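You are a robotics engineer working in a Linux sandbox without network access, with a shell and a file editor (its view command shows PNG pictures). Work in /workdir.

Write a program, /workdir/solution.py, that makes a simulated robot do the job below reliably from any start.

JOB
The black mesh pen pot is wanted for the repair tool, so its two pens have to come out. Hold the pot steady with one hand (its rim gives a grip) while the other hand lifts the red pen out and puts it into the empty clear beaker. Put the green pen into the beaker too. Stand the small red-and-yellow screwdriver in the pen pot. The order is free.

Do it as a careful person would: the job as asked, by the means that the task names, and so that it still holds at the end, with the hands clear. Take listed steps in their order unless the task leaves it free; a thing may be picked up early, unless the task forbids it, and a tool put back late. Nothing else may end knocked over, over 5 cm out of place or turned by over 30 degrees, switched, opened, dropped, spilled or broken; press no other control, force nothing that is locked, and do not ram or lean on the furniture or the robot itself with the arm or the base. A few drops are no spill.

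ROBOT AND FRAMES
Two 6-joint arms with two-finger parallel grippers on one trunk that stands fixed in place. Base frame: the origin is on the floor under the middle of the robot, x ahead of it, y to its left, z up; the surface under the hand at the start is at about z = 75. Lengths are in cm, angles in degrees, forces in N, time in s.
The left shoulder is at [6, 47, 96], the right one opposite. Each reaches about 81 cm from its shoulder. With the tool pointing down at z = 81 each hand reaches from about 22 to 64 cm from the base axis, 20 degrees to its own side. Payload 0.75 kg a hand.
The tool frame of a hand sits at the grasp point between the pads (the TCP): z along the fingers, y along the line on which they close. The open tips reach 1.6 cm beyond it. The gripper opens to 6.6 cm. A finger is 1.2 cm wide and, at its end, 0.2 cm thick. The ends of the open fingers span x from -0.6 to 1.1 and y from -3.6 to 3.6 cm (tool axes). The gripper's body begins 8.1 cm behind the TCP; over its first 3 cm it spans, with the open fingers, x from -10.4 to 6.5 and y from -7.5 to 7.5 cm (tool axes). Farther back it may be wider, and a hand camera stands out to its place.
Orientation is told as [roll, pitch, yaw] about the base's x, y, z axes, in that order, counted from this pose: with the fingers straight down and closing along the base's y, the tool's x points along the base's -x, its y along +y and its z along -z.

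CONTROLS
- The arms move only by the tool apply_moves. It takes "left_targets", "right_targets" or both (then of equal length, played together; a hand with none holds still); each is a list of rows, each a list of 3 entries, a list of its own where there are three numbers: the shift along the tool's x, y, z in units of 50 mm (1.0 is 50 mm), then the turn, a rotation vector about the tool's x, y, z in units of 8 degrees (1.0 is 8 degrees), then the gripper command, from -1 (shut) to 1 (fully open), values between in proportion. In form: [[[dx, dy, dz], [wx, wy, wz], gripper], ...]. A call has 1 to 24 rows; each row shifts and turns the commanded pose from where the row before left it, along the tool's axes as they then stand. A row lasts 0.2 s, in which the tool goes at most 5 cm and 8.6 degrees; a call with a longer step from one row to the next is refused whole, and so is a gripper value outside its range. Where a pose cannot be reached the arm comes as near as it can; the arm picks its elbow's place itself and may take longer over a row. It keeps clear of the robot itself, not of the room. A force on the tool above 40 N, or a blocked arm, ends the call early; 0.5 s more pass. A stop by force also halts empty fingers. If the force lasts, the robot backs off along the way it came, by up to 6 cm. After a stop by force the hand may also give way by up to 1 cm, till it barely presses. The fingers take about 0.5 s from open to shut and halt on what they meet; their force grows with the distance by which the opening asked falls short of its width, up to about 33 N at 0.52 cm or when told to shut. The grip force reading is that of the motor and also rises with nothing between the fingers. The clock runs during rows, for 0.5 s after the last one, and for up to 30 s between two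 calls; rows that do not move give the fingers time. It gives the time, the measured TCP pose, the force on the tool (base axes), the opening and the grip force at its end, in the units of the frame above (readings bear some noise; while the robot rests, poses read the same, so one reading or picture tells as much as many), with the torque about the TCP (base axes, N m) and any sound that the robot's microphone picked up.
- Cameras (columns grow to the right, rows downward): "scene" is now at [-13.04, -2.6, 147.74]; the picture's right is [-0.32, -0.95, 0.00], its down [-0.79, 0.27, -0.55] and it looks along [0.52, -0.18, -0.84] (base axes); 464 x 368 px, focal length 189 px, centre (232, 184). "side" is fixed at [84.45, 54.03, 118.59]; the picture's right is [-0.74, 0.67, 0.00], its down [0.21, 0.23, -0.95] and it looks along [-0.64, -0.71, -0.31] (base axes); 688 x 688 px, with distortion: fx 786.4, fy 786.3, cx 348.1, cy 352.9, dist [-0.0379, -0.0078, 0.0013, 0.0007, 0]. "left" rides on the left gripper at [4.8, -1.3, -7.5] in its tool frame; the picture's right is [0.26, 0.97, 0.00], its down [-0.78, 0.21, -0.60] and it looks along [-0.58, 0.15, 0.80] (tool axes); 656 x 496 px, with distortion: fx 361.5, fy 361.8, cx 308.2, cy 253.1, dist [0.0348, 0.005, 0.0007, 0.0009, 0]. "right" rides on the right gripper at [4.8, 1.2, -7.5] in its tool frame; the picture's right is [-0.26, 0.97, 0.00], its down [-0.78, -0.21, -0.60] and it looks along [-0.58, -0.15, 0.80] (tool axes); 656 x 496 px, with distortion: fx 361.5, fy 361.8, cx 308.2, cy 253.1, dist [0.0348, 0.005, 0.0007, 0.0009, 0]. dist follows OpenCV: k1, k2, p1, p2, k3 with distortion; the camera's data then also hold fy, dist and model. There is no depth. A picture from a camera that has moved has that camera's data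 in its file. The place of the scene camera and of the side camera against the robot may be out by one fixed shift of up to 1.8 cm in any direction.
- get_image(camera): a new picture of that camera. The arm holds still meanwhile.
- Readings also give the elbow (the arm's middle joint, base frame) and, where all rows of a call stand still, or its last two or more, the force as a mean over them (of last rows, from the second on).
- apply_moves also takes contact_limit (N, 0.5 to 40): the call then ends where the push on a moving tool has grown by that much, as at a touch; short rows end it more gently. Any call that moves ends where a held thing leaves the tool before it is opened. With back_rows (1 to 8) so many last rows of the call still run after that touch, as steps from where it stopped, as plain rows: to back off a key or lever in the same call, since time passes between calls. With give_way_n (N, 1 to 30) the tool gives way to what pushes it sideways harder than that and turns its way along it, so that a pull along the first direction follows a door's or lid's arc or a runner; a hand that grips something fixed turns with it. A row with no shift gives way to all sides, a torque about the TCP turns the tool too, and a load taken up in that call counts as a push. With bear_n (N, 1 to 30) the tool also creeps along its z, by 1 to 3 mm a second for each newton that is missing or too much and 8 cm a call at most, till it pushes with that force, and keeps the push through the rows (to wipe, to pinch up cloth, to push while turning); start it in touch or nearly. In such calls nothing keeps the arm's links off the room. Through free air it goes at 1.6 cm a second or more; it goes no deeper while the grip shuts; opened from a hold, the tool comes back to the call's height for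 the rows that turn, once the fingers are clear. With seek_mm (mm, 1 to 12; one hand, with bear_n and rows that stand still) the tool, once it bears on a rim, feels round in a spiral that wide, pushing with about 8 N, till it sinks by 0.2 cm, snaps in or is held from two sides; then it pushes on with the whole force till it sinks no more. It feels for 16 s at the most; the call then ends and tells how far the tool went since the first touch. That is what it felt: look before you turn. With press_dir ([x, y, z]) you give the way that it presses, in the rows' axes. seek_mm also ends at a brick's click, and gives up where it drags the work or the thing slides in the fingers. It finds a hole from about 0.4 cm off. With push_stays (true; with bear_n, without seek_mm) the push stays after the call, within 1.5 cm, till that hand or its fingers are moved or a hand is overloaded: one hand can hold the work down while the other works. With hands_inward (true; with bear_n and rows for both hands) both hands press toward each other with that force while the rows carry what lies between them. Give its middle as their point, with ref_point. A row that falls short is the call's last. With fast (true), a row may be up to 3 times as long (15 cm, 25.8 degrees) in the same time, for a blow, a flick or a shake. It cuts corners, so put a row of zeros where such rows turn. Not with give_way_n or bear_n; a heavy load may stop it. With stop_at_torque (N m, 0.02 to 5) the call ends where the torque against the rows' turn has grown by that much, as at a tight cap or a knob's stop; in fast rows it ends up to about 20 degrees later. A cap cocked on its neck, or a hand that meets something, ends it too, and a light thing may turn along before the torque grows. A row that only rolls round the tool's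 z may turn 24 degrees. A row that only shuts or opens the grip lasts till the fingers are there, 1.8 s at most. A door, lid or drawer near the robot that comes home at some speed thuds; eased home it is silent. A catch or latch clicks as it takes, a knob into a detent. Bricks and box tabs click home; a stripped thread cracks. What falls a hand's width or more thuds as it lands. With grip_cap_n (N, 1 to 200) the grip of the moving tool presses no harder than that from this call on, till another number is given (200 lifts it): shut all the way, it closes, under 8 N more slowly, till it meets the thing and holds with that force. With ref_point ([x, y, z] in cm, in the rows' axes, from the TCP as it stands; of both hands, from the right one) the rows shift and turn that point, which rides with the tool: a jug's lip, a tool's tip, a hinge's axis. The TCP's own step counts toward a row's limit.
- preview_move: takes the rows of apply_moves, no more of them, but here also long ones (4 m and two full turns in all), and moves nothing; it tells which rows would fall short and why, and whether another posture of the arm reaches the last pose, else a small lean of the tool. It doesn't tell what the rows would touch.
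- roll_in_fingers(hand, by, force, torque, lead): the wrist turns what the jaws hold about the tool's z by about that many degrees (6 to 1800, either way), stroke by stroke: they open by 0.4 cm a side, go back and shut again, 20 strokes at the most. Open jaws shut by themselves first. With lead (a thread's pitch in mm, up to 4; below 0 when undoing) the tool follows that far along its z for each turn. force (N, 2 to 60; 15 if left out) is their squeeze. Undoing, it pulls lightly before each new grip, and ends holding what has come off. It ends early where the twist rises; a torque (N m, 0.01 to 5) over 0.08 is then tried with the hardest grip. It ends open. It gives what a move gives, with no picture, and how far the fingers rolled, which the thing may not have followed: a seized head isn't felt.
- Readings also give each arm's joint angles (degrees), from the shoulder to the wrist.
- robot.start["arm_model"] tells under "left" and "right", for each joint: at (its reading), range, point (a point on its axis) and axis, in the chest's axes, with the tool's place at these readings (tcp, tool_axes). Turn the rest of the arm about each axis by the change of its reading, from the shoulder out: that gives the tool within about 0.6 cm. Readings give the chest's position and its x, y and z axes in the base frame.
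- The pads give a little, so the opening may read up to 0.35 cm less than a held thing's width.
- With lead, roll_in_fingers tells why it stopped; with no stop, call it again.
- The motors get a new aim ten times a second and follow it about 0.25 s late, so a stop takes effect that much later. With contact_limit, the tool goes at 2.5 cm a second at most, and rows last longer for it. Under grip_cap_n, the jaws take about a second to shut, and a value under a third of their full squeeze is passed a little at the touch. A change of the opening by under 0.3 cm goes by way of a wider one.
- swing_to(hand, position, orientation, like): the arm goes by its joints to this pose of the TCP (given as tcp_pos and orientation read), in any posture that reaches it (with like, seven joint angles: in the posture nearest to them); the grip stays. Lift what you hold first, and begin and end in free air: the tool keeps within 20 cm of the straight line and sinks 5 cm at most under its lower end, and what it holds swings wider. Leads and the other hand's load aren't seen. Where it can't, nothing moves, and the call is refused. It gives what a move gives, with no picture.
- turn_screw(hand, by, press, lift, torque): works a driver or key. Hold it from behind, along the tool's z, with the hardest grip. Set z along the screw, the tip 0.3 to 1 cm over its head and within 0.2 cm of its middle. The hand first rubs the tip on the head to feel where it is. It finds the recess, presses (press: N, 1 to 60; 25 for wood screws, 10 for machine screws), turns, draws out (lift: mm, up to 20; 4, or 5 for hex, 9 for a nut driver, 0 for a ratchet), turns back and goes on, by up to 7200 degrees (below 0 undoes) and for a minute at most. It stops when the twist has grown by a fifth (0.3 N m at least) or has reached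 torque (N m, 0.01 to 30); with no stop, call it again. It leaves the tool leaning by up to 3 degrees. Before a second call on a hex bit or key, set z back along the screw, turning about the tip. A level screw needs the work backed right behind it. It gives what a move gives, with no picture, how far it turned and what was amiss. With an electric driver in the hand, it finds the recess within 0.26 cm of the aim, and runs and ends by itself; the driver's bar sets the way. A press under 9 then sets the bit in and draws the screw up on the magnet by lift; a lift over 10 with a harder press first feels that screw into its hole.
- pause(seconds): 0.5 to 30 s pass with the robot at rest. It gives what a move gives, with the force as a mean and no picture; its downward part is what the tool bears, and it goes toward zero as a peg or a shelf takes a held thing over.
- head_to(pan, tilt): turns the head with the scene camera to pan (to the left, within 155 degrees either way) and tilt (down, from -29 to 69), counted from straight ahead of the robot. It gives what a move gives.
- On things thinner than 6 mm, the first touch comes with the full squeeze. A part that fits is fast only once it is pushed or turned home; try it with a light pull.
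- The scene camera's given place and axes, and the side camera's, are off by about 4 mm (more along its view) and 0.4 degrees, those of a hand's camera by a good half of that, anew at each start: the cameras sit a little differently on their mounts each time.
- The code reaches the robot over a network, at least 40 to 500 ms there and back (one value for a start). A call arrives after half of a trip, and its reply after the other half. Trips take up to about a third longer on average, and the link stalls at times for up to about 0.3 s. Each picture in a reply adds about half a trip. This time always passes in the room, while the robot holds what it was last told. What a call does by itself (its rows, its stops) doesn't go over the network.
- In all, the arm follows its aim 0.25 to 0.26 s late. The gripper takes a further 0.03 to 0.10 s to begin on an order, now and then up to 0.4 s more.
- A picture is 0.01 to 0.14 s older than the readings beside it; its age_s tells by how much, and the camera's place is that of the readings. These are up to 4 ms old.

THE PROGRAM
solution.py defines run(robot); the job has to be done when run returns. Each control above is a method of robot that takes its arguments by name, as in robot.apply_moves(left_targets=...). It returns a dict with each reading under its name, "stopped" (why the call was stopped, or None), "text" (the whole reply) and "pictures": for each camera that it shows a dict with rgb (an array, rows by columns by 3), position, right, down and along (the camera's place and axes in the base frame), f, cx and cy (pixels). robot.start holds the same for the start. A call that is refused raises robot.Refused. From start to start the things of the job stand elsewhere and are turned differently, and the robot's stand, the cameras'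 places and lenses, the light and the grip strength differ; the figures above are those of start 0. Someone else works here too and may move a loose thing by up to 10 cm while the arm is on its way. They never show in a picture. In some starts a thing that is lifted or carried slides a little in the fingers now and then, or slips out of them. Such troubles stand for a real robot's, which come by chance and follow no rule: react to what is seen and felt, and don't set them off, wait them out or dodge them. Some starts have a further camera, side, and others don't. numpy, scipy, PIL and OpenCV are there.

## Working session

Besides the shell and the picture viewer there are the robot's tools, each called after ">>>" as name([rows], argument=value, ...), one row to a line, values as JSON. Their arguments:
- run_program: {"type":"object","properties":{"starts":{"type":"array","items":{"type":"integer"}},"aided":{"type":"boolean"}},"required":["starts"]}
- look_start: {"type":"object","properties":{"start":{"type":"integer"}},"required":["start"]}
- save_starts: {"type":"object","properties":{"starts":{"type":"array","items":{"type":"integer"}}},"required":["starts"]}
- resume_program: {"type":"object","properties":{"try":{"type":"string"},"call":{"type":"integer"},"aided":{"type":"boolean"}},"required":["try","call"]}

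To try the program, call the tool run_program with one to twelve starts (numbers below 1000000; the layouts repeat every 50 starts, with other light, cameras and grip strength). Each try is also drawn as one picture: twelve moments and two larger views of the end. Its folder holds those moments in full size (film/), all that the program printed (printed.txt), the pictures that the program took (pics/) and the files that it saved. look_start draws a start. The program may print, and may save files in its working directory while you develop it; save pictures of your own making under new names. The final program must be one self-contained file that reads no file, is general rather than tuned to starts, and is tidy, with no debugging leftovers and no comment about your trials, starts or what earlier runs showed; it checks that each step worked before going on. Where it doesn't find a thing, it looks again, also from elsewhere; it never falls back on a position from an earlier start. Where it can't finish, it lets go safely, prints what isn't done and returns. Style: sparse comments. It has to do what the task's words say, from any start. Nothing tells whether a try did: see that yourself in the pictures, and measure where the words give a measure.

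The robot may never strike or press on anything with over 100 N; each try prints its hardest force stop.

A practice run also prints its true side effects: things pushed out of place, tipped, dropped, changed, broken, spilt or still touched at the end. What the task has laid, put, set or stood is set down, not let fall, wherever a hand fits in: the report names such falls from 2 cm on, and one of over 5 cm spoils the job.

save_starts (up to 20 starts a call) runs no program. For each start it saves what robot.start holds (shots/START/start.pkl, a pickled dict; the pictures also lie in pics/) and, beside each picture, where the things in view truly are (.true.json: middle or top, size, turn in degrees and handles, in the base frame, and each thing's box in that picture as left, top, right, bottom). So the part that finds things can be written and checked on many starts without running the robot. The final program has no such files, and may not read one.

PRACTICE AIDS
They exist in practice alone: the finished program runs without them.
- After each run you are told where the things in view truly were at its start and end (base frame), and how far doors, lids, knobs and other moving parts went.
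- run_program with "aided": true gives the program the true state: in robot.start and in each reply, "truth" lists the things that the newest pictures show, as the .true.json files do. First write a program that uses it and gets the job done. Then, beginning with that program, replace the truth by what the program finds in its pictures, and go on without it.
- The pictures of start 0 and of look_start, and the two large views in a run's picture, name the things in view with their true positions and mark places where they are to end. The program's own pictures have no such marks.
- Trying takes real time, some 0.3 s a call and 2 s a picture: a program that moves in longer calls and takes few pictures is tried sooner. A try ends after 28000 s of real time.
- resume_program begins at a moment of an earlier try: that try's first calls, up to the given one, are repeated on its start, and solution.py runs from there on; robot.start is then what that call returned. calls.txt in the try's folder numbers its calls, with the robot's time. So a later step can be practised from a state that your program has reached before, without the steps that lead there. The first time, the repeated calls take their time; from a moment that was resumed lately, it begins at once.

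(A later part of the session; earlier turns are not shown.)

>>> run_program(starts=[494,495,496,497,498,499,512,513,514,515,516,517])

```text
start 494: the program ran to its end; ended at 453 s after 189 calls; force stops 0; side effects: none; picture: runs/095_start494/film.png
truly, at the start (base frame, cm): pen pot middle [25.1, -13.5, 79.9], turned -89.0 degrees; pen middle [24.3, -14.3, 81.4], turned -88.0 degrees; beaker top [30.6, 4.4, 75.4], turned 176.0 degrees; pen middle [26.1, -14.2, 81.4], turned -92.0 degrees; red screwdriver middle [53.1, -12.2, 75.7], turned -151.0 degrees; pen pot top [25.1, -13.5, 75.4], turned -89.0 degrees; lab beaker middle [30.8, 4.4, 79.7], turned 176.0 degrees; thumb stick middle [42.6, -2.0, 78.2], turned to -0.0 degrees (shut 0.0, open 20.0); thumb stick middle [48.7, 1.1, 78.3], turned to -0.0 degrees (shut 0.0, open 20.0); ribbon cable middle [45.4, -4.3, 77.7], turned to 0.1 degrees (shut 0.0, open 50.0); ribbon loop middle [47.1, -5.3, 78.1], turned to -0.0 degrees (shut 0.0, open 50.0); opened gamepad middle [46.6, -1.7, 76.6], turned -90.0 degrees; worn battery pack middle [41.8, -4.4, 75.3], turned -34.0 degrees; flex tail middle [52.3, -2.4, 78.4], turned to -0.0 degrees (shut 0.0, open 50.0); flex contact pad middle [49.6, -7.7, 78.3], turned to 1.5 degrees (shut 0.0, open 50.0); key board middle [50.6, -4.1, 77.2], turned -90.0 degrees
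truly, at the end (base frame, cm): pen pot middle [25.3, -14.0, 79.9], turned -84.0 degrees; pen middle [30.8, 3.5, 81.5], turned -57.0 degrees; beaker top [30.6, 4.4, 75.4], turned 176.0 degrees; pen middle [31.6, 4.1, 81.6], turned -60.0 degrees; red screwdriver middle [25.9, -14.2, 79.9], turned 161.0 degrees; pen pot top [25.3, -14.0, 75.4], turned -84.0 degrees; cordless soldering iron middle [42.8, 41.7, 76.2], turned -90.0 degrees; swivel cap middle [22.7, -13.1, 84.7], turned to 2.2 degrees (shut 0.0, open 360.0); soldering tray middle [46.5, 41.0, 75.7], turned -90.0 degrees; green circuit board middle [49.2, 36.0, 75.6], turned -90.0 degrees; tweezer leg middle [42.8, -21.1, 75.5], turned to -0.0 degrees (shut 0.0, open 4.0); pair of tweezers middle [43.2, -19.9, 75.5], turned -134.0 degrees; inner frame middle [49.3, -19.3, 75.7], turned -123.0 degrees; test key middle [58.7, -47.4, 76.8], slid to -0.0 (shut 0.0, open 0.2); red circuit board middle [41.5, -57.0, 75.3], turned -90.0 degrees; blue circuit board middle [58.5, 39.0, 75.3], turned -90.0 degrees
truly, parts that move: thumb stick turns from 0 (shut) to 20 (open) degrees: -0 at the start, -0 to -0 on the way, -0 at the end; thumb stick turns from 0 (shut) to 20 (open) degrees: -0 at the start, -0 to -0 on the way, -0 at the end; ribbon cable turns from 0 (shut) to 50 (open) degrees: 0.1 at the start, 0.1 to 0.1 on the way, 0.1 at the end; ribbon loop turns from 0 (shut) to 50 (open) degrees: -0 at the start, -0 to -0 on the way, -0 at the end; flex tail turns from 0 (shut) to 50 (open) degrees: -0 at the start, -0 to -0 on the way, -0 at the end; flex contact pad turns from 0 (shut) to 50 (open) degrees: 1.5 at the start, 1.5 to 1.5 on the way, 1.5 at the end; tweezer leg turns from 0 (shut) to 4 (open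) degrees: -0 at the start, -0 to -0 on the way, -0 at the end; iron's power key slides from 0 (shut) to 2 (open) mm: -0 at the start, -0 to -0 on the way, -0 at the end
Setback: the fingers missed the red pen.
Setback: the pen pot is not under the hand.
Done: both pens are in the beaker and the screwdriver stands in the pen pot.

start 495: the program ran to its end; ended at 498 s after 235 calls; force stops 0; side effects: none; picture: runs/095_start495/film.png
truly, at the start (base frame, cm): pen pot middle [26.8, -4.1, 79.9], turned -11.0 degrees; pen middle [27.4, -5.1, 81.4], turned -10.0 degrees; beaker top [35.0, 6.9, 75.4], turned -175.0 degrees; pen middle [27.7, -3.3, 81.4], turned -14.0 degrees; red screwdriver middle [58.1, -17.2, 75.7], turned -151.0 degrees; pen pot top [26.8, -4.1, 75.4], turned -11.0 degrees; lab beaker middle [35.2, 6.9, 79.7], turned -175.0 degrees; thumb stick middle [47.6, -7.0, 78.2], turned to -0.0 degrees (shut 0.0, open 20.0); thumb stick middle [53.7, -3.9, 78.3], turned to -0.0 degrees (shut 0.0, open 20.0); ribbon cable middle [50.4, -9.3, 77.7], turned to 0.1 degrees (shut 0.0, open 50.0); opened gamepad middle [51.6, -6.7, 76.6], turned -90.0 degrees; worn battery pack middle [46.8, -9.4, 75.3], turned -34.0 degrees; pair of tweezers middle [48.2, -24.9, 75.5], turned -134.0 degrees; tweezer leg middle [47.8, -26.1, 75.5], turned to -0.0 degrees (shut 0.0, open 4.0); ribbon loop middle [52.1, -10.3, 78.1], turned to -0.0 degrees (shut 0.0, open 50.0); flex tail middle [57.3, -7.4, 78.4], turned to -0.0 degrees (shut 0.0, open 50.0)
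truly, at the end (base frame, cm): pen pot middle [27.0, -4.5, 79.9], turned -13.0 degrees; pen middle [34.3, 5.5, 82.0], turned -113.0 degrees; pen middle [35.4, 5.8, 81.7], turned -115.0 degrees; red screwdriver middle [27.0, -4.6, 80.0], turned 116.0 degrees; pen pot top [27.0, -4.5, 75.4], turned -13.0 degrees; iron's power key middle [47.8, 36.6, 77.2], slid to -0.0 (shut 0.0, open 0.2); cordless soldering iron middle [47.8, 36.7, 76.2], turned -90.0 degrees; pair of tweezers middle [48.2, -24.9, 75.5], turned -134.0 degrees; tweezer leg middle [47.8, -26.1, 75.5], turned to -0.0 degrees (shut 0.0, open 4.0); soldering tray middle [51.5, 36.0, 75.7], turned -90.0 degrees; green circuit board middle [54.2, 31.0, 75.6], turned -90.0 degrees; inner frame middle [54.3, -24.3, 75.7], turned -123.0 degrees; kitchen scale tare button middle [47.4, 56.5, 76.9], slid to -0.0 (shut 0.0, open 0.2); lab beaker middle [35.2, 6.9, 79.7], turned -175.0 degrees; flex contact pad middle [54.6, -12.7, 78.3], turned to 1.5 degrees (shut 0.0, open 50.0); swivel cap middle [25.6, -2.0, 85.2], turned to 1.4 degrees (shut 0.0, open 360.0)
truly, parts that move: thumb stick turns from 0 (shut) to 20 (open) degrees: -0 at the start, -0 to -0 on the way, -0 at the end; thumb stick turns from 0 (shut) to 20 (open) degrees: -0 at the start, -0 to -0 on the way, -0 at the end; ribbon cable turns from 0 (shut) to 50 (open) degrees: 0.1 at the start, 0.1 to 0.1 on the way, 0.1 at the end; tweezer leg turns from 0 (shut) to 4 (open) degrees: -0 at the start, -0 to -0 on the way, -0 at the end; ribbon loop turns from 0 (shut) to 50 (open) degrees: -0 at the start, -0 to -0 on the way, -0 at the end; flex tail turns from 0 (shut) to 50 (open) degrees: -0 at the start, -0 to -0 on the way, -0 at the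 end; flex contact pad turns from 0 (shut) to 50 (open) degrees: 1.5 at the start, 1.5 to 1.5 on the way, 1.5 at the end; swivel cap turns from 0 (shut) to 360 (open) degrees: -0 at the start, -0 to 2 on the way, 1.4 at the end
Setback: the red pen is not where it was.
Setback: something is in the way of the right hand.
Setback: the fingers missed the red pen.
Setback: the red pen is not where it was.
Done: both pens are in the beaker and the screwdriver stands in the pen pot.

start 496: the program ran to its end; ended at 372 s after 163 calls; force stops 0; side effects: none; picture: runs/095_start496/film.png
truly, at the start (base frame, cm): pen pot middle [31.8, -5.5, 79.9], turned 159.0 degrees; pen middle [31.4, -4.4, 81.4], turned 159.0 degrees; beaker top [27.6, 24.2, 75.4], turned 133.0 degrees; pen middle [30.8, -6.2, 81.4], turned 156.0 degrees; red screwdriver middle [58.1, -7.2, 75.7], turned -151.0 degrees; pen pot top [31.8, -5.5, 75.4], turned 159.0 degrees; pair of tweezers middle [48.2, -14.9, 75.5], turned -134.0 degrees; tweezer leg middle [47.8, -16.1, 75.5], turned to -0.0 degrees (shut 0.0, open 4.0); lab beaker middle [27.7, 24.1, 79.7], turned 133.0 degrees; thumb stick middle [47.6, 3.0, 78.2], turned to -0.0 degrees (shut 0.0, open 20.0); swivel cap middle [52.9, -10.1, 75.8], turned to -0.0 degrees (shut 0.0, open 360.0); ribbon cable middle [50.4, 0.7, 77.7], turned to 0.1 degrees (shut 0.0, open 50.0); worn battery pack middle [46.8, 0.6, 75.3], turned -34.0 degrees; ribbon loop middle [52.1, -0.3, 78.1], turned to -0.0 degrees (shut 0.0, open 50.0); inner frame middle [54.3, -14.3, 75.7], turned -123.0 degrees; flex contact pad middle [54.6, -2.7, 78.3], turned to 1.5 degrees (shut 0.0, open 50.0)
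truly, at the end (base frame, cm): pen pot middle [31.6, -5.1, 79.9], turned 155.0 degrees; pen middle [27.2, 23.6, 81.6], turned -105.0 degrees; beaker top [27.6, 24.2, 75.4], turned 133.0 degrees; pen middle [28.0, 22.4, 82.1], turned -118.0 degrees; red screwdriver middle [32.2, -5.2, 79.9], turned 161.0 degrees; pen pot top [31.6, -5.1, 75.4], turned 155.0 degrees; lab beaker middle [27.7, 24.1, 79.7], turned 133.0 degrees; cordless soldering iron middle [47.8, 46.7, 76.2], turned -90.0 degrees; green circuit board middle [54.2, 41.0, 75.6], turned -90.0 degrees; soldering tray middle [51.5, 46.0, 75.7], turned -90.0 degrees; red circuit board middle [46.5, -52.0, 75.3], turned -90.0 degrees; swivel cap middle [29.1, -4.0, 84.7], turned to 0.4 degrees (shut 0.0, open 360.0); tweezer leg middle [47.8, -16.1, 75.5], turned to -0.0 degrees (shut 0.0, open 4.0); pair of tweezers middle [48.2, -14.9, 75.5], turned -134.0 degrees; test key middle [63.7, -42.4, 76.8], slid to -0.0 (shut 0.0, open 0.2); inner frame middle [54.3, -14.3, 75.7], turned -123.0 degrees
truly, parts that move: tweezer leg turns from 0 (shut) to 4 (open) degrees: -0 at the start, -0 to -0 on the way, -0 at the end; thumb stick turns from 0 (shut) to 20 (open) degrees: -0 at the start, -0 to -0 on the way, -0 at the end; swivel cap turns from 0 (shut) to 360 (open) degrees: -0 at the start, -0 to 0.7 on the way, 0.4 at the end; ribbon cable turns from 0 (shut) to 50 (open) degrees: 0.1 at the start, 0.1 to 0.1 on the way, 0.1 at the end; ribbon loop turns from 0 (shut) to 50 (open) degrees: -0 at the start, -0 to -0 on the way, -0 at the end; flex contact pad turns from 0 (shut) to 50 (open) degrees: 1.5 at the start, 1.5 to 1.5 on the way, 1.5 at the end; thumb stick turns from 0 (shut) to 20 (open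) degrees: -0 at the start, -0 to -0 on the way, -0 at the end; thumb stick turns from 0 (shut) to 20 (open) degrees: -0 at the start, -0 to -0 on the way, -0 at the end
Setback: the fingers missed the red pen.
Done: both pens are in the beaker and the screwdriver stands in the pen pot.

start 497: the program ran to its end; ended at 302 s after 158 calls; force stops 0; side effects: none; picture: runs/095_start497/film.png
truly, at the start (base frame, cm): pen pot middle [29.9, -16.5, 79.9], turned 42.0 degrees; pen middle [31.0, -16.6, 81.4], turned 43.0 degrees; beaker top [33.0, 8.7, 75.4], turned 10.0 degrees; pen middle [29.7, -15.3, 81.4], turned 39.0 degrees; red screwdriver middle [53.1, -17.2, 75.7], turned -151.0 degrees; pen pot top [29.9, -16.5, 75.4], turned 42.0 degrees; lab beaker middle [32.8, 8.7, 79.7], turned 10.0 degrees; thumb stick middle [42.6, -7.0, 78.2], turned to -0.0 degrees (shut 0.0, open 20.0); thumb stick middle [48.7, -3.9, 78.3], turned to -0.0 degrees (shut 0.0, open 20.0); opened gamepad middle [46.6, -6.7, 76.6], turned -90.0 degrees; ribbon cable middle [45.4, -9.3, 77.7], turned to 0.1 degrees (shut 0.0, open 50.0); ribbon loop middle [47.1, -10.3, 78.1], turned to -0.0 degrees (shut 0.0, open 50.0); worn battery pack middle [41.8, -9.4, 75.3], turned -34.0 degrees; flex tail middle [52.3, -7.4, 78.4], turned to -0.0 degrees (shut 0.0, open 50.0); key board middle [50.6, -9.1, 77.2], turned -90.0 degrees; flex contact pad middle [49.6, -12.7, 78.3], turned to 1.5 degrees (shut 0.0, open 50.0)
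truly, at the end (base frame, cm): pen pot middle [30.3, -16.2, 79.9], turned 47.0 degrees; pen middle [34.2, 7.4, 82.0], turned -39.0 degrees; beaker top [33.0, 8.7, 75.4], turned 10.0 degrees; pen middle [32.9, 7.7, 81.6], turned -57.0 degrees; red screwdriver middle [30.8, -16.5, 79.8], turned 137.0 degrees; pen pot top [30.3, -16.2, 75.4], turned 47.0 degrees; swivel cap middle [28.4, -14.2, 84.7], turned to -0.5 degrees (shut 0.0, open 360.0); cordless soldering iron middle [42.8, 36.7, 76.2], turned -90.0 degrees; soldering tray middle [46.5, 36.0, 75.7], turned -90.0 degrees; tweezer leg middle [42.8, -26.1, 75.5], turned to -0.0 degrees (shut 0.0, open 4.0); pair of tweezers middle [43.2, -24.9, 75.5], turned -134.0 degrees; green circuit board middle [49.2, 31.0, 75.6], turned -90.0 degrees; inner frame middle [49.3, -24.3, 75.7], turned -123.0 degrees; solder reel middle [57.9, 42.2, 76.2], turned -130.0 degrees; flex contact pad middle [49.6, -12.7, 78.3], turned to 1.5 degrees (shut 0.0, open 50.0); blue circuit board middle [58.5, 34.0, 75.3], turned -90.0 degrees
truly, parts that move: thumb stick turns from 0 (shut) to 20 (open) degrees: -0 at the start, -0 to -0 on the way, -0 at the end; thumb stick turns from 0 (shut) to 20 (open) degrees: -0 at the start, -0 to -0 on the way, -0 at the end; ribbon cable turns from 0 (shut) to 50 (open) degrees: 0.1 at the start, 0.1 to 0.1 on the way, 0.1 at the end; ribbon loop turns from 0 (shut) to 50 (open) degrees: -0 at the start, -0 to -0 on the way, -0 at the end; flex tail turns from 0 (shut) to 50 (open) degrees: -0 at the start, -0 to -0 on the way, -0 at the end; flex contact pad turns from 0 (shut) to 50 (open) degrees: 1.5 at the start, 1.5 to 1.5 on the way, 1.5 at the end; tweezer leg turns from 0 (shut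) to 4 (open) degrees: -0 at the start, -0 to -0 on the way, -0 at the end; swivel cap turns from 0 (shut) to 360 (open) degrees: -0 at the start, -0.5 to 0.7 on the way, -0.5 at the end
Done: both pens are in the beaker and the screwdriver stands in the pen pot.

start 498: the program ran to its end; ended at 492 s after 222 calls; force stops 0; side effects: none; picture: runs/095_start498/film.png
truly, at the start (base frame, cm): pen pot middle [32.5, -19.8, 79.9], turned 163.0 degrees; pen middle [32.0, -18.8, 81.4], turned 163.0 degrees; beaker top [36.1, 21.4, 75.4], turned 16.0 degrees; pen middle [31.5, -20.5, 81.4], turned 160.0 degrees; red screwdriver middle [58.1, -17.2, 75.7], turned -151.0 degrees; pen pot top [32.5, -19.8, 75.4], turned 163.0 degrees; lab beaker middle [35.9, 21.3, 79.7], turned 16.0 degrees; thumb stick middle [47.6, -7.0, 78.2], turned to -0.0 degrees (shut 0.0, open 20.0); thumb stick middle [53.7, -3.9, 78.3], turned to -0.0 degrees (shut 0.0, open 20.0); ribbon cable middle [50.4, -9.3, 77.7], turned to 0.1 degrees (shut 0.0, open 50.0); opened gamepad middle [51.6, -6.7, 76.6], turned -90.0 degrees; worn battery pack middle [46.8, -9.4, 75.3], turned -34.0 degrees; ribbon loop middle [52.1, -10.3, 78.1], turned to -0.0 degrees (shut 0.0, open 50.0); flex tail middle [57.3, -7.4, 78.4], turned to -0.0 degrees (shut 0.0, open 50.0); flex contact pad middle [54.6, -12.7, 78.3], turned to 1.5 degrees (shut 0.0, open 50.0); key board middle [55.6, -9.1, 77.2], turned -90.0 degrees
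truly, at the end (base frame, cm): pen pot middle [31.5, -18.8, 79.9], turned 149.0 degrees; pen middle [34.9, 20.5, 82.0], turned -128.0 degrees; beaker top [36.1, 21.4, 75.4], turned 16.0 degrees; pen middle [36.0, 20.4, 81.5], turned -124.0 degrees; red screwdriver middle [31.7, -19.6, 80.2], turned -54.0 degrees; pen pot top [31.5, -18.8, 75.4], turned 149.0 degrees; swivel cap middle [33.2, -21.8, 85.6], turned to 1.4 degrees (shut 0.0, open 360.0); lab beaker middle [35.9, 21.3, 79.7], turned 16.0 degrees; cordless soldering iron middle [47.8, 36.7, 76.2], turned -90.0 degrees; pair of tweezers middle [48.2, -24.9, 75.5], turned -134.0 degrees; tweezer leg middle [47.8, -26.1, 75.5], turned to -0.0 degrees (shut 0.0, open 4.0); soldering tray middle [51.5, 36.0, 75.7], turned -90.0 degrees; green circuit board middle [54.2, 31.0, 75.6], turned -90.0 degrees; inner frame middle [54.3, -24.3, 75.7], turned -123.0 degrees; kitchen scale tare button middle [47.4, 56.5, 76.9], slid to -0.0 (shut 0.0, open 0.2); flex contact pad middle [54.6, -12.7, 78.3], turned to 1.5 degrees (shut 0.0, open 50.0)
truly, parts that move: thumb stick turns from 0 (shut) to 20 (open) degrees: -0 at the start, -0 to -0 on the way, -0 at the end; thumb stick turns from 0 (shut) to 20 (open) degrees: -0 at the start, -0 to -0 on the way, -0 at the end; ribbon cable turns from 0 (shut) to 50 (open) degrees: 0.1 at the start, 0.1 to 0.1 on the way, 0.1 at the end; ribbon loop turns from 0 (shut) to 50 (open) degrees: -0 at the start, -0 to -0 on the way, -0 at the end; flex tail turns from 0 (shut) to 50 (open) degrees: -0 at the start, -0 to -0 on the way, -0 at the end; flex contact pad turns from 0 (shut) to 50 (open) degrees: 1.5 at the start, 1.5 to 1.5 on the way, 1.5 at the end; tweezer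 leg turns from 0 (shut) to 4 (open) degrees: -0 at the start, -0 to -0 on the way, -0 at the end; swivel cap turns from 0 (shut) to 360 (open) degrees: -0 at the start, -0 to 1.5 on the way, 1.4 at the end
Setback: no free pose to look from.
Setback: no free pose to look from.
Setback: no free pose to look from.
Setback: no free pose to look from.
Done: both pens are in the beaker and the screwdriver stands in the pen pot.

start 499: the program ran to its end; ended at 366 s after 165 calls; force stops 0; side effects: none; picture: runs/095_start499/film.png
truly, at the start (base frame, cm): pen pot middle [31.9, -17.4, 79.9], turned -123.0 degrees; pen middle [30.8, -17.6, 81.4], turned -122.0 degrees; beaker top [25.2, 10.1, 75.4], turned -124.0 degrees; pen middle [32.4, -18.5, 81.4], turned -126.0 degrees; red screwdriver middle [53.1, -12.2, 75.7], turned -151.0 degrees; pen pot top [31.9, -17.4, 75.4], turned -123.0 degrees; lab beaker middle [25.3, 10.2, 79.7], turned -124.0 degrees; thumb stick middle [42.6, -2.0, 78.2], turned to -0.0 degrees (shut 0.0, open 20.0); ribbon cable middle [45.4, -4.3, 77.7], turned to 0.1 degrees (shut 0.0, open 50.0); worn battery pack middle [41.8, -4.4, 75.3], turned -34.0 degrees; ribbon loop middle [47.1, -5.3, 78.1], turned to -0.0 degrees (shut 0.0, open 50.0); thumb stick middle [48.7, 1.1, 78.3], turned to -0.0 degrees (shut 0.0, open 20.0); opened gamepad middle [46.6, -1.7, 76.6], turned -90.0 degrees; flex contact pad middle [49.6, -7.7, 78.3], turned to 1.5 degrees (shut 0.0, open 50.0); flex tail middle [52.3, -2.4, 78.4], turned to -0.0 degrees (shut 0.0, open 50.0); key board middle [50.6, -4.1, 77.2], turned -90.0 degrees
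truly, at the end (base frame, cm): pen pot middle [32.1, -17.4, 79.9], turned -125.0 degrees; pen middle [24.1, 10.0, 81.5], turned -139.0 degrees; beaker top [25.2, 10.1, 75.4], turned -124.0 degrees; pen middle [24.5, 8.5, 82.0], turned -153.0 degrees; red screwdriver middle [32.2, -18.0, 79.8], turned 127.0 degrees; pen pot top [32.1, -17.4, 75.4], turned -125.0 degrees; swivel cap middle [30.2, -15.4, 84.8], turned to 0.6 degrees (shut 0.0, open 360.0); cordless soldering iron middle [42.8, 41.7, 76.2], turned -90.0 degrees; soldering tray middle [46.5, 41.0, 75.7], turned -90.0 degrees; green circuit board middle [49.2, 36.0, 75.6], turned -90.0 degrees; tweezer leg middle [42.8, -21.1, 75.5], turned to -0.0 degrees (shut 0.0, open 4.0); pair of tweezers middle [43.2, -19.9, 75.5], turned -134.0 degrees; inner frame middle [49.3, -19.3, 75.7], turned -123.0 degrees; test key middle [58.7, -47.4, 76.8], slid to -0.0 (shut 0.0, open 0.2); blue circuit board middle [58.5, 39.0, 75.3], turned -90.0 degrees; red circuit board middle [41.5, -57.0, 75.3], turned -90.0 degrees
truly, parts that move: thumb stick turns from 0 (shut) to 20 (open) degrees: -0 at the start, -0 to -0 on the way, -0 at the end; ribbon cable turns from 0 (shut) to 50 (open) degrees: 0.1 at the start, 0.1 to 0.1 on the way, 0.1 at the end; ribbon loop turns from 0 (shut) to 50 (open) degrees: -0 at the start, -0 to -0 on the way, -0 at the end; thumb stick turns from 0 (shut) to 20 (open) degrees: -0 at the start, -0 to -0 on the way, -0 at the end; flex contact pad turns from 0 (shut) to 50 (open) degrees: 1.5 at the start, 1.5 to 1.5 on the way, 1.5 at the end; flex tail turns from 0 (shut) to 50 (open) degrees: -0 at the start, -0 to -0 on the way, -0 at the end; tweezer leg turns from 0 (shut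) to 4 (open) degrees: -0 at the start, -0 to -0 on the way, -0 at the end; iron's power key slides from 0 (shut) to 2 (open) mm: -0 at the start, -0 to -0 on the way, -0 at the end
Done: both pens are in the beaker and the screwdriver stands in the pen pot.

start 512: the program ran to its end; ended at 568 s after 248 calls; force stops 0; side effects: none; picture: runs/095_start512/film.png
truly, at the start (base frame, cm): pen pot middle [27.0, -9.1, 79.9], turned 134.0 degrees; pen middle [27.1, -8.0, 81.4], turned 135.0 degrees; beaker top [31.7, 8.0, 75.4], turned -54.0 degrees; pen middle [25.8, -9.3, 81.4], turned 131.0 degrees; red screwdriver middle [53.1, -12.2, 75.7], turned -151.0 degrees; pen pot top [27.0, -9.1, 75.4], turned 134.0 degrees; lab beaker middle [31.6, 8.1, 79.7], turned -54.0 degrees; thumb stick middle [42.6, -2.0, 78.2], turned to -0.0 degrees (shut 0.0, open 20.0); thumb stick middle [48.7, 1.1, 78.3], turned to -0.0 degrees (shut 0.0, open 20.0); ribbon cable middle [45.4, -4.3, 77.7], turned to 0.1 degrees (shut 0.0, open 50.0); opened gamepad middle [46.6, -1.6, 76.6], turned -90.0 degrees; ribbon loop middle [47.1, -5.3, 78.1], turned to -0.0 degrees (shut 0.0, open 50.0); worn battery pack middle [41.8, -4.4, 75.3], turned -34.0 degrees; tweezer leg middle [42.8, -21.1, 75.5], turned to -0.0 degrees (shut 0.0, open 4.0); pair of tweezers middle [43.2, -19.9, 75.5], turned -134.0 degrees; flex tail middle [52.3, -2.4, 78.4], turned to -0.0 degrees (shut 0.0, open 50.0)
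truly, at the end (base frame, cm): pen pot middle [26.7, -9.0, 79.9], turned 135.0 degrees; pen middle [31.4, 9.1, 81.5], turned 140.0 degrees; beaker top [31.7, 8.0, 75.4], turned -55.0 degrees; pen middle [32.5, 8.2, 81.6], turned 38.0 degrees; red screwdriver middle [26.4, -8.8, 80.2], turned 138.0 degrees; pen pot top [26.7, -9.0, 75.4], turned 135.0 degrees; cordless soldering iron middle [42.8, 41.7, 76.2], turned -90.0 degrees; tweezer leg middle [42.8, -21.1, 75.5], turned to -0.0 degrees (shut 0.0, open 4.0); soldering tray middle [46.5, 41.0, 75.7], turned -90.0 degrees; green circuit board middle [49.2, 36.0, 75.6], turned -90.0 degrees; pair of tweezers middle [43.2, -19.9, 75.5], turned -134.0 degrees; inner frame middle [49.3, -19.3, 75.7], turned -123.0 degrees; swivel cap middle [24.3, -6.9, 85.4], turned to 9.8 degrees (shut 0.0, open 360.0); test key middle [58.7, -47.4, 76.8], slid to -0.0 (shut 0.0, open 0.2); red circuit board middle [41.5, -57.0, 75.3], turned -90.0 degrees; lab beaker middle [31.6, 8.1, 79.7], turned -55.0 degrees
truly, parts that move: thumb stick turns from 0 (shut) to 20 (open) degrees: -0 at the start, -0 to -0 on the way, -0 at the end; thumb stick turns from 0 (shut) to 20 (open) degrees: -0 at the start, -0 to -0 on the way, -0 at the end; ribbon cable turns from 0 (shut) to 50 (open) degrees: 0.1 at the start, 0.1 to 0.1 on the way, 0.1 at the end; ribbon loop turns from 0 (shut) to 50 (open) degrees: -0 at the start, -0 to -0 on the way, -0 at the end; tweezer leg turns from 0 (shut) to 4 (open) degrees: -0 at the start, -0 to -0 on the way, -0 at the end; flex tail turns from 0 (shut) to 50 (open) degrees: -0 at the start, -0 to -0 on the way, -0 at the end; flex contact pad turns from 0 (shut) to 50 (open) degrees: 1.5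 at the start, 1.5 to 1.5 on the way, 1.5 at the end; test key slides from 0 (shut) to 2 (open) mm: -0 at the start, -0 to -0 on the way, -0 at the end
Setback: the right arm stopped: stopped in row 8 (right hand): the held thing left the tool; the commanded pose is now the measured one.
Setback: the screwdriver is not in the fingers.
Setback: the beaker is not where it was.
Done: both pens are in the beaker and the screwdriver stands in the pen pot.

start 513: the program ran to its end; ended at 356 s after 171 calls; force stops 0; side effects: none; picture: runs/095_start513/film.png
truly, at the start (base frame, cm): pen pot middle [29.8, 5.8, 79.9], turned -91.0 degrees; pen middle [28.9, 5.1, 81.4], turned -90.0 degrees; beaker top [30.7, 16.2, 75.4], turned -76.0 degrees; pen middle [30.8, 5.1, 81.4], turned -94.0 degrees; red screwdriver middle [53.1, -12.2, 75.7], turned -151.0 degrees; pen pot top [29.8, 5.8, 75.4], turned -91.0 degrees; thumb stick middle [42.6, -2.0, 78.2], turned to -0.0 degrees (shut 0.0, open 20.0); ribbon cable middle [45.4, -4.3, 77.7], turned to 0.1 degrees (shut 0.0, open 50.0); ribbon loop middle [47.1, -5.3, 78.1], turned to -0.0 degrees (shut 0.0, open 50.0); pair of tweezers middle [43.2, -19.9, 75.5], turned -134.0 degrees; tweezer leg middle [42.8, -21.1, 75.5], turned to -0.0 degrees (shut 0.0, open 4.0); flex contact pad middle [49.6, -7.6, 78.3], turned to 1.5 degrees (shut 0.0, open 50.0); worn battery pack middle [41.8, -4.4, 75.3], turned -34.0 degrees; swivel cap middle [47.9, -15.1, 75.8], turned to -0.0 degrees (shut 0.0, open 360.0); lab beaker middle [30.7, 16.4, 79.7], turned -76.0 degrees; inner frame middle [49.3, -19.3, 75.7], turned -123.0 degrees
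truly, at the end (base frame, cm): pen pot middle [30.3, 5.7, 79.9], turned -78.0 degrees; pen middle [29.0, 15.5, 82.1], turned -165.0 degrees; beaker top [30.7, 16.2, 75.4], turned -76.0 degrees; pen middle [30.6, 15.4, 81.5], turned -113.0 degrees; red screwdriver middle [29.9, 5.5, 80.1], turned 105.0 degrees; pen pot top [30.3, 5.7, 75.4], turned -78.0 degrees; iron's power key middle [42.8, 41.6, 77.2], slid to -0.0 (shut 0.0, open 0.2); cordless soldering iron middle [42.8, 41.7, 76.2], turned -90.0 degrees; soldering tray middle [46.5, 41.0, 75.7], turned -90.0 degrees; green circuit board middle [49.2, 36.0, 75.6], turned -90.0 degrees; lab beaker middle [30.7, 16.4, 79.7], turned -76.0 degrees; swivel cap middle [29.2, 8.4, 85.2], turned to 3.0 degrees (shut 0.0, open 360.0); tweezer leg middle [42.8, -21.1, 75.5], turned to -0.0 degrees (shut 0.0, open 4.0); pair of tweezers middle [43.2, -19.9, 75.5], turned -134.0 degrees; inner frame middle [49.3, -19.3, 75.7], turned -123.0 degrees; blue circuit board middle [58.5, 39.0, 75.3], turned -90.0 degrees
truly, parts that move: thumb stick turns from 0 (shut) to 20 (open) degrees: -0 at the start, -0 to -0 on the way, -0 at the end; ribbon cable turns from 0 (shut) to 50 (open) degrees: 0.1 at the start, 0.1 to 0.1 on the way, 0.1 at the end; ribbon loop turns from 0 (shut) to 50 (open) degrees: -0 at the start, -0 to -0 on the way, -0 at the end; tweezer leg turns from 0 (shut) to 4 (open) degrees: -0 at the start, -0 to -0 on the way, -0 at the end; flex contact pad turns from 0 (shut) to 50 (open) degrees: 1.5 at the start, 1.5 to 1.5 on the way, 1.5 at the end; swivel cap turns from 0 (shut) to 360 (open) degrees: -0 at the start, -0.2 to 3 on the way, 3 at the end; thumb stick turns from 0 (shut) to 20 (open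) degrees: -0 at the start, -0 to -0 on the way, -0 at the end; thumb stick turns from 0 (shut) to 20 (open) degrees: -0 at the start, -0 to -0 on the way, -0 at the end
Done: both pens are in the beaker and the screwdriver stands in the pen pot.

start 514: the program ran to its end; ended at 375 s after 167 calls; force stops 0; side effects: none; picture: runs/095_start514/film.png
truly, at the start (base frame, cm): pen pot middle [27.4, -17.4, 79.9], turned -29.0 degrees; pen middle [27.6, -18.5, 81.4], turned -29.0 degrees; beaker top [29.7, 10.1, 75.4], turned -119.0 degrees; pen middle [28.5, -16.9, 81.4], turned -32.0 degrees; red screwdriver middle [58.1, -17.2, 75.7], turned -151.0 degrees; pen pot top [27.4, -17.4, 75.4], turned -29.0 degrees; lab beaker middle [29.8, 10.2, 79.7], turned -119.0 degrees; thumb stick middle [47.6, -7.0, 78.2], turned to -0.0 degrees (shut 0.0, open 20.0); thumb stick middle [53.7, -3.9, 78.3], turned to -0.0 degrees (shut 0.0, open 20.0); ribbon cable middle [50.4, -9.3, 77.7], turned to 0.1 degrees (shut 0.0, open 50.0); opened gamepad middle [51.6, -6.7, 76.6], turned -90.0 degrees; worn battery pack middle [46.8, -9.4, 75.3], turned -34.0 degrees; ribbon loop middle [52.1, -10.3, 78.1], turned to -0.0 degrees (shut 0.0, open 50.0); flex tail middle [57.3, -7.4, 78.4], turned to -0.0 degrees (shut 0.0, open 50.0); flex contact pad middle [54.6, -12.7, 78.3], turned to 1.5 degrees (shut 0.0, open 50.0); key board middle [55.6, -9.1, 77.2], turned -90.0 degrees
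truly, at the end (base frame, cm): pen pot middle [27.6, -17.6, 79.9], turned -27.0 degrees; pen middle [28.9, 8.3, 82.1], turned -123.0 degrees; beaker top [29.7, 10.1, 75.4], turned -119.0 degrees; pen middle [30.2, 9.0, 81.6], turned -114.0 degrees; red screwdriver middle [27.6, -17.9, 80.1], turned 165.0 degrees; pen pot top [27.6, -17.6, 75.4], turned -27.0 degrees; swivel cap middle [24.7, -17.1, 85.2], turned to 0.3 degrees (shut 0.0, open 360.0); iron's power key middle [47.8, 36.6, 77.2], slid to -0.0 (shut 0.0, open 0.2); cordless soldering iron middle [47.8, 36.7, 76.2], turned -90.0 degrees; pair of tweezers middle [48.2, -24.9, 75.5], turned -134.0 degrees; tweezer leg middle [47.8, -26.1, 75.5], turned to -0.0 degrees (shut 0.0, open 4.0); soldering tray middle [51.5, 36.0, 75.7], turned -90.0 degrees; green circuit board middle [54.2, 31.0, 75.6], turned -90.0 degrees; inner frame middle [54.3, -24.3, 75.7], turned -123.0 degrees; kitchen scale tare button middle [47.4, 56.5, 76.9], slid to -0.0 (shut 0.0, open 0.2); lab beaker middle [29.8, 10.2, 79.7], turned -119.0 degrees
truly, parts that move: thumb stick turns from 0 (shut) to 20 (open) degrees: -0 at the start, -0 to -0 on the way, -0 at the end; thumb stick turns from 0 (shut) to 20 (open) degrees: -0 at the start, -0 to -0 on the way, -0 at the end; ribbon cable turns from 0 (shut) to 50 (open) degrees: 0.1 at the start, 0.1 to 0.1 on the way, 0.1 at the end; ribbon loop turns from 0 (shut) to 50 (open) degrees: -0 at the start, -0 to -0 on the way, -0 at the end; flex tail turns from 0 (shut) to 50 (open) degrees: -0 at the start, -0 to -0 on the way, -0 at the end; flex contact pad turns from 0 (shut) to 50 (open) degrees: 1.5 at the start, 1.5 to 1.5 on the way, 1.5 at the end; iron's power key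 slides from 0 (shut) to 2 (open) mm: -0 at the start, -0 to -0 on the way, -0 at the end; tweezer leg turns from 0 (shut) to 4 (open) degrees: -0 at the start, -0 to -0 on the way, -0 at the end
Done: both pens are in the beaker and the screwdriver stands in the pen pot.

start 515: the program ran to its end; ended at 395 s after 158 calls; force stops 0; side effects: none; picture: runs/095_start515/film.png
truly, at the start (base frame, cm): pen pot middle [25.2, 2.3, 79.9], turned -105.0 degrees; pen middle [24.2, 1.8, 81.4], turned -105.0 degrees; beaker top [38.5, 9.7, 75.4], turned 124.0 degrees; pen middle [26.0, 1.4, 81.4], turned -108.0 degrees; red screwdriver middle [58.1, -12.2, 75.7], turned -151.0 degrees; pen pot top [25.2, 2.3, 75.4], turned -105.0 degrees; lab beaker middle [38.6, 9.6, 79.7], turned 124.0 degrees; pair of tweezers middle [48.2, -19.9, 75.5], turned -134.0 degrees; tweezer leg middle [47.8, -21.1, 75.5], turned to -0.0 degrees (shut 0.0, open 4.0); thumb stick middle [47.6, -2.0, 78.2], turned to -0.0 degrees (shut 0.0, open 20.0); ribbon cable middle [50.4, -4.3, 77.7], turned to 0.1 degrees (shut 0.0, open 50.0); worn battery pack middle [46.8, -4.4, 75.3], turned -34.0 degrees; ribbon loop middle [52.1, -5.3, 78.1], turned to -0.0 degrees (shut 0.0, open 50.0); swivel cap middle [52.9, -15.1, 75.8], turned to -0.0 degrees (shut 0.0, open 360.0); flex contact pad middle [54.6, -7.6, 78.3], turned to 1.5 degrees (shut 0.0, open 50.0); thumb stick middle [53.7, 1.1, 78.3], turned to -0.0 degrees (shut 0.0, open 20.0)
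truly, at the end (base frame, cm): pen pot middle [25.3, 1.8, 79.9], turned -107.0 degrees; pen middle [39.0, 7.6, 82.1], turned -98.0 degrees; beaker top [38.5, 9.7, 75.4], turned 124.0 degrees; pen middle [37.8, 8.8, 81.6], turned -86.0 degrees; red screwdriver middle [25.4, 2.2, 80.1], turned 120.0 degrees; pen pot top [25.3, 1.8, 75.4], turned -107.0 degrees; iron's power key middle [47.8, 41.6, 77.2], slid to -0.0 (shut 0.0, open 0.2); cordless soldering iron middle [47.8, 41.7, 76.2], turned -90.0 degrees; soldering tray middle [51.5, 41.0, 75.7], turned -90.0 degrees; green circuit board middle [54.2, 36.0, 75.6], turned -90.0 degrees; tweezer leg middle [47.8, -21.1, 75.5], turned to -0.0 degrees (shut 0.0, open 4.0); pair of tweezers middle [48.2, -19.9, 75.5], turned -134.0 degrees; lab beaker middle [38.6, 9.5, 79.7], turned 124.0 degrees; swivel cap middle [24.0, 4.7, 85.3], turned to 0.5 degrees (shut 0.0, open 360.0); inner frame middle [54.3, -19.3, 75.7], turned -123.0 degrees; red circuit board middle [46.5, -57.0, 75.3], turned -90.0 degrees
truly, parts that move: tweezer leg turns from 0 (shut) to 4 (open) degrees: -0 at the start, -0 to -0 on the way, -0 at the end; thumb stick turns from 0 (shut) to 20 (open) degrees: -0 at the start, -0 to -0 on the way, -0 at the end; ribbon cable turns from 0 (shut) to 50 (open) degrees: 0.1 at the start, 0.1 to 0.1 on the way, 0.1 at the end; ribbon loop turns from 0 (shut) to 50 (open) degrees: -0 at the start, -0 to -0 on the way, -0 at the end; swivel cap turns from 0 (shut) to 360 (open) degrees: -0 at the start, -0 to 1.7 on the way, 0.5 at the end; flex contact pad turns from 0 (shut) to 50 (open) degrees: 1.5 at the start, 1.5 to 1.5 on the way, 1.5 at the end; thumb stick turns from 0 (shut) to 20 (open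) degrees: -0 at the start, -0 to -0 on the way, -0 at the end; flex tail turns from 0 (shut) to 50 (open) degrees: -0 at the start, -0 to -0 on the way, -0 at the end
Done: both pens are in the beaker and the screwdriver stands in the pen pot.

start 516: the program ran to its end; ended at 304 s after 143 calls; force stops 0; side effects: none; picture: runs/095_start516/film.png
truly, at the start (base frame, cm): pen pot middle [25.8, -10.8, 79.9], turned 157.0 degrees; pen middle [25.5, -9.7, 81.4], turned 157.0 degrees; beaker top [23.9, 21.6, 75.4], turned -7.0 degrees; pen middle [24.8, -11.4, 81.4], turned 154.0 degrees; red screwdriver middle [53.1, -12.2, 75.7], turned -151.0 degrees; pen pot top [25.8, -10.8, 75.4], turned 157.0 degrees; pair of tweezers middle [43.2, -19.9, 75.5], turned -134.0 degrees; tweezer leg middle [42.8, -21.1, 75.5], turned to -0.0 degrees (shut 0.0, open 4.0); swivel cap middle [47.9, -15.1, 75.8], turned to -0.0 degrees (shut 0.0, open 360.0); inner frame middle [49.3, -19.3, 75.7], turned -123.0 degrees; flex contact pad middle [49.6, -7.7, 78.3], turned to 1.5 degrees (shut 0.0, open 50.0); ribbon loop middle [47.1, -5.3, 78.1], turned to -0.0 degrees (shut 0.0, open 50.0); ribbon cable middle [45.4, -4.3, 77.7], turned to 0.1 degrees (shut 0.0, open 50.0); thumb stick middle [42.6, -2.0, 78.2], turned to -0.0 degrees (shut 0.0, open 20.0); lab beaker middle [23.7, 21.6, 79.7], turned -7.0 degrees; worn battery pack middle [41.8, -4.4, 75.3], turned -34.0 degrees
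truly, at the end (base frame, cm): pen pot middle [25.7, -10.6, 79.9], turned 155.0 degrees; pen middle [22.3, 21.1, 82.1], turned -165.0 degrees; beaker top [23.9, 21.6, 75.4], turned -7.0 degrees; pen middle [24.2, 20.9, 81.6], turned -87.0 degrees; red screwdriver middle [25.6, -10.3, 80.1], turned 141.0 degrees; pen pot top [25.7, -10.6, 75.4], turned 155.0 degrees; cordless soldering iron middle [42.8, 41.7, 76.2], turned -90.0 degrees; soldering tray middle [46.5, 41.0, 75.7], turned -90.0 degrees; green circuit board middle [49.2, 36.0, 75.6], turned -90.0 degrees; lab beaker middle [23.7, 21.6, 79.7], turned -7.0 degrees; tweezer leg middle [42.8, -21.1, 75.5], turned to -0.0 degrees (shut 0.0, open 4.0); pair of tweezers middle [43.2, -19.9, 75.5], turned -134.0 degrees; swivel cap middle [23.5, -8.5, 85.3], turned to 0.7 degrees (shut 0.0, open 360.0); inner frame middle [49.3, -19.3, 75.7], turned -123.0 degrees; blue circuit board middle [58.5, 39.0, 75.3], turned -90.0 degrees; solder reel middle [57.9, 47.2, 76.2], turned -130.0 degrees
truly, parts that move: tweezer leg turns from 0 (shut) to 4 (open) degrees: -0 at the start, -0 to -0 on the way, -0 at the end; swivel cap turns from 0 (shut) to 360 (open) degrees: -0 at the start, -0 to 0.7 on the way, 0.7 at the end; flex contact pad turns from 0 (shut) to 50 (open) degrees: 1.5 at the start, 1.5 to 1.5 on the way, 1.5 at the end; ribbon loop turns from 0 (shut) to 50 (open) degrees: -0 at the start, -0 to -0 on the way, -0 at the end; ribbon cable turns from 0 (shut) to 50 (open) degrees: 0.1 at the start, 0.1 to 0.1 on the way, 0.1 at the end; thumb stick turns from 0 (shut) to 20 (open) degrees: -0 at the start, -0 to -0 on the way, -0 at the end; thumb stick turns from 0 (shut) to 20 (open) degrees: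 -0 at the start, -0 to -0 on the way, -0 at the end; thumb stick turns from 0 (shut) to 20 (open) degrees: -0 at the start, -0 to -0 on the way, -0 at the end
Done: both pens are in the beaker and the screwdriver stands in the pen pot.

start 517: the program ran to its end; ended at 349 s after 159 calls; force stops 0; side effects: none; picture: runs/095_start517/film.png
truly, at the start (base frame, cm): pen pot middle [27.3, -14.7, 79.9], turned -160.0 degrees; pen middle [26.3, -14.2, 81.4], turned -160.0 degrees; beaker top [28.0, -2.5, 75.4], turned 37.0 degrees; pen middle [27.0, -15.9, 81.4], turned -163.0 degrees; red screwdriver middle [53.1, -17.2, 75.7], turned -151.0 degrees; pen pot top [27.3, -14.7, 75.4], turned -160.0 degrees; lab beaker middle [27.9, -2.6, 79.7], turned 37.0 degrees; thumb stick middle [42.6, -7.0, 78.2], turned to -0.0 degrees (shut 0.0, open 20.0); ribbon cable middle [45.4, -9.3, 77.7], turned to 0.1 degrees (shut 0.0, open 50.0); worn battery pack middle [41.8, -9.4, 75.3], turned -34.0 degrees; thumb stick middle [48.7, -3.9, 78.3], turned to -0.0 degrees (shut 0.0, open 20.0); ribbon loop middle [47.1, -10.3, 78.1], turned to -0.0 degrees (shut 0.0, open 50.0); opened gamepad middle [46.6, -6.7, 76.6], turned -90.0 degrees; flex contact pad middle [49.6, -12.7, 78.3], turned to 1.5 degrees (shut 0.0, open 50.0); flex tail middle [52.3, -7.4, 78.4], turned to -0.0 degrees (shut 0.0, open 50.0); key board middle [50.6, -9.1, 77.2], turned -90.0 degrees
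truly, at the end (base frame, cm): pen pot middle [24.1, -20.9, 79.9], turned -159.0 degrees; pen middle [27.3, -2.7, 82.1], turned 160.0 degrees; beaker top [28.0, -2.5, 75.4], turned 37.0 degrees; pen middle [26.2, -2.1, 82.2], turned 167.0 degrees; red screwdriver middle [24.3, -21.6, 79.9], turned 146.0 degrees; pen pot top [24.1, -20.9, 75.4], turned -159.0 degrees; swivel cap middle [21.6, -19.7, 84.8], turned to 0.5 degrees (shut 0.0, open 360.0); iron's power key middle [42.8, 36.6, 77.2], slid to -0.0 (shut 0.0, open 0.2); cordless soldering iron middle [42.8, 36.7, 76.2], turned -90.0 degrees; tweezer leg middle [42.8, -26.1, 75.5], turned to -0.0 degrees (shut 0.0, open 4.0); pair of tweezers middle [43.2, -24.9, 75.5], turned -134.0 degrees; soldering tray middle [46.5, 36.0, 75.7], turned -90.0 degrees; green circuit board middle [49.2, 31.0, 75.6], turned -90.0 degrees; inner frame middle [49.3, -24.3, 75.7], turned -123.0 degrees; kitchen scale tare button middle [42.4, 56.5, 76.9], slid to -0.0 (shut 0.0, open 0.2); flex contact pad middle [49.6, -12.7, 78.3], turned to 1.5 degrees (shut 0.0, open 50.0)
truly, parts that move: thumb stick turns from 0 (shut) to 20 (open) degrees: -0 at the start, -0 to -0 on the way, -0 at the end; ribbon cable turns from 0 (shut) to 50 (open) degrees: 0.1 at the start, 0.1 to 0.1 on the way, 0.1 at the end; thumb stick turns from 0 (shut) to 20 (open) degrees: -0 at the start, -0 to -0 on the way, -0 at the end; ribbon loop turns from 0 (shut) to 50 (open) degrees: -0 at the start, -0 to -0 on the way, -0 at the end; flex contact pad turns from 0 (shut) to 50 (open) degrees: 1.5 at the start, 1.5 to 1.5 on the way, 1.5 at the end; flex tail turns from 0 (shut) to 50 (open) degrees: -0 at the start, -0 to -0 on the way,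 -0 at the end; tweezer leg turns from 0 (shut) to 4 (open) degrees: -0 at the start, -0 to -0 on the way, -0 at the end; swivel cap turns from 0 (shut) to 360 (open) degrees: -0 at the start, -0 to 0.5 on the way, 0.5 at the end
Setback: the red pen is not where it was.
Setback: the pen pot is not under the hand.
Done: both pens are in the beaker and the screwdriver stands in the pen pot.
```

```bash
cd /workdir && cmp solution.py dev/final_i.py && echo same && ls runs/095_start517 runs/095_start517/film && cat runs/095_start517/printed.txt | head -60 && ls runs/095_start517/pics | head -100
```

```text
same
runs/095_start517:
calls.txt
film
film.png
pics
printed.txt
solution.py

runs/095_start517/film:
00_0s.png
01_19s.png
02_55s.png
03_69s.png
04_111s.png
05_132s.png
06_156s.png
07_185s.png
08_227s.png
09_256s.png
10_306s.png
11_349s.png
Setback: the red pen is not where it was.
Setback: the pen pot is not under the hand.
Done: both pens are in the beaker and the screwdriver stands in the pen pot.
000_left.json
000_left.png
000_right.json
000_right.png
000_scene.json
000_scene.png
000_side.json
000_side.png
004_left.json
004_left.png
008_right.json
008_right.png
010_right.json
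010_right.png
014_left.json
014_left.png
017_left.json
017_left.png
021_right.json
021_right.png
026_left.json
026_left.png
029_left.json
029_left.png
031_left.json
031_left.png
044_right.json
044_right.png
050_right.json
050_right.png
052_right.json
052_right.png
055_right.json
055_right.png
066_left.json
066_left.png
069_right.json
069_right.png
070_right.json
070_right.png
074_right.json
074_right.png
077_right.json
077_right.png
079_right.json
079_right.png
083_right.json
083_right.png
096_right.json
096_right.png
098_right.json
098_right.png
102_right.json
102_right.png
105_right.json
105_right.png
108_right.json
108_right.png
110_right.json
110_right.png
117_right.json
117_right.png
119_right.json
119_right.png
123_right.json
123_right.png
125_right.json
125_right.png
127_right.json
127_right.png
130_right.json
130_right.png
132_right.json
132_right.png
134_right.json
134_right.png
136_right.json
136_right.png
140_right.json
140_right.png
142_right.json
142_right.png
144_right.json
144_right.png
146_right.json
146_right.png
148_right.json
148_right.png
152_right.json
152_right.png
165_right.json
165_right.png
168_right.json
168_right.png
170_right.json
170_right.png
171_right.json
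171_right.png
174_right.json
174_right.png
```

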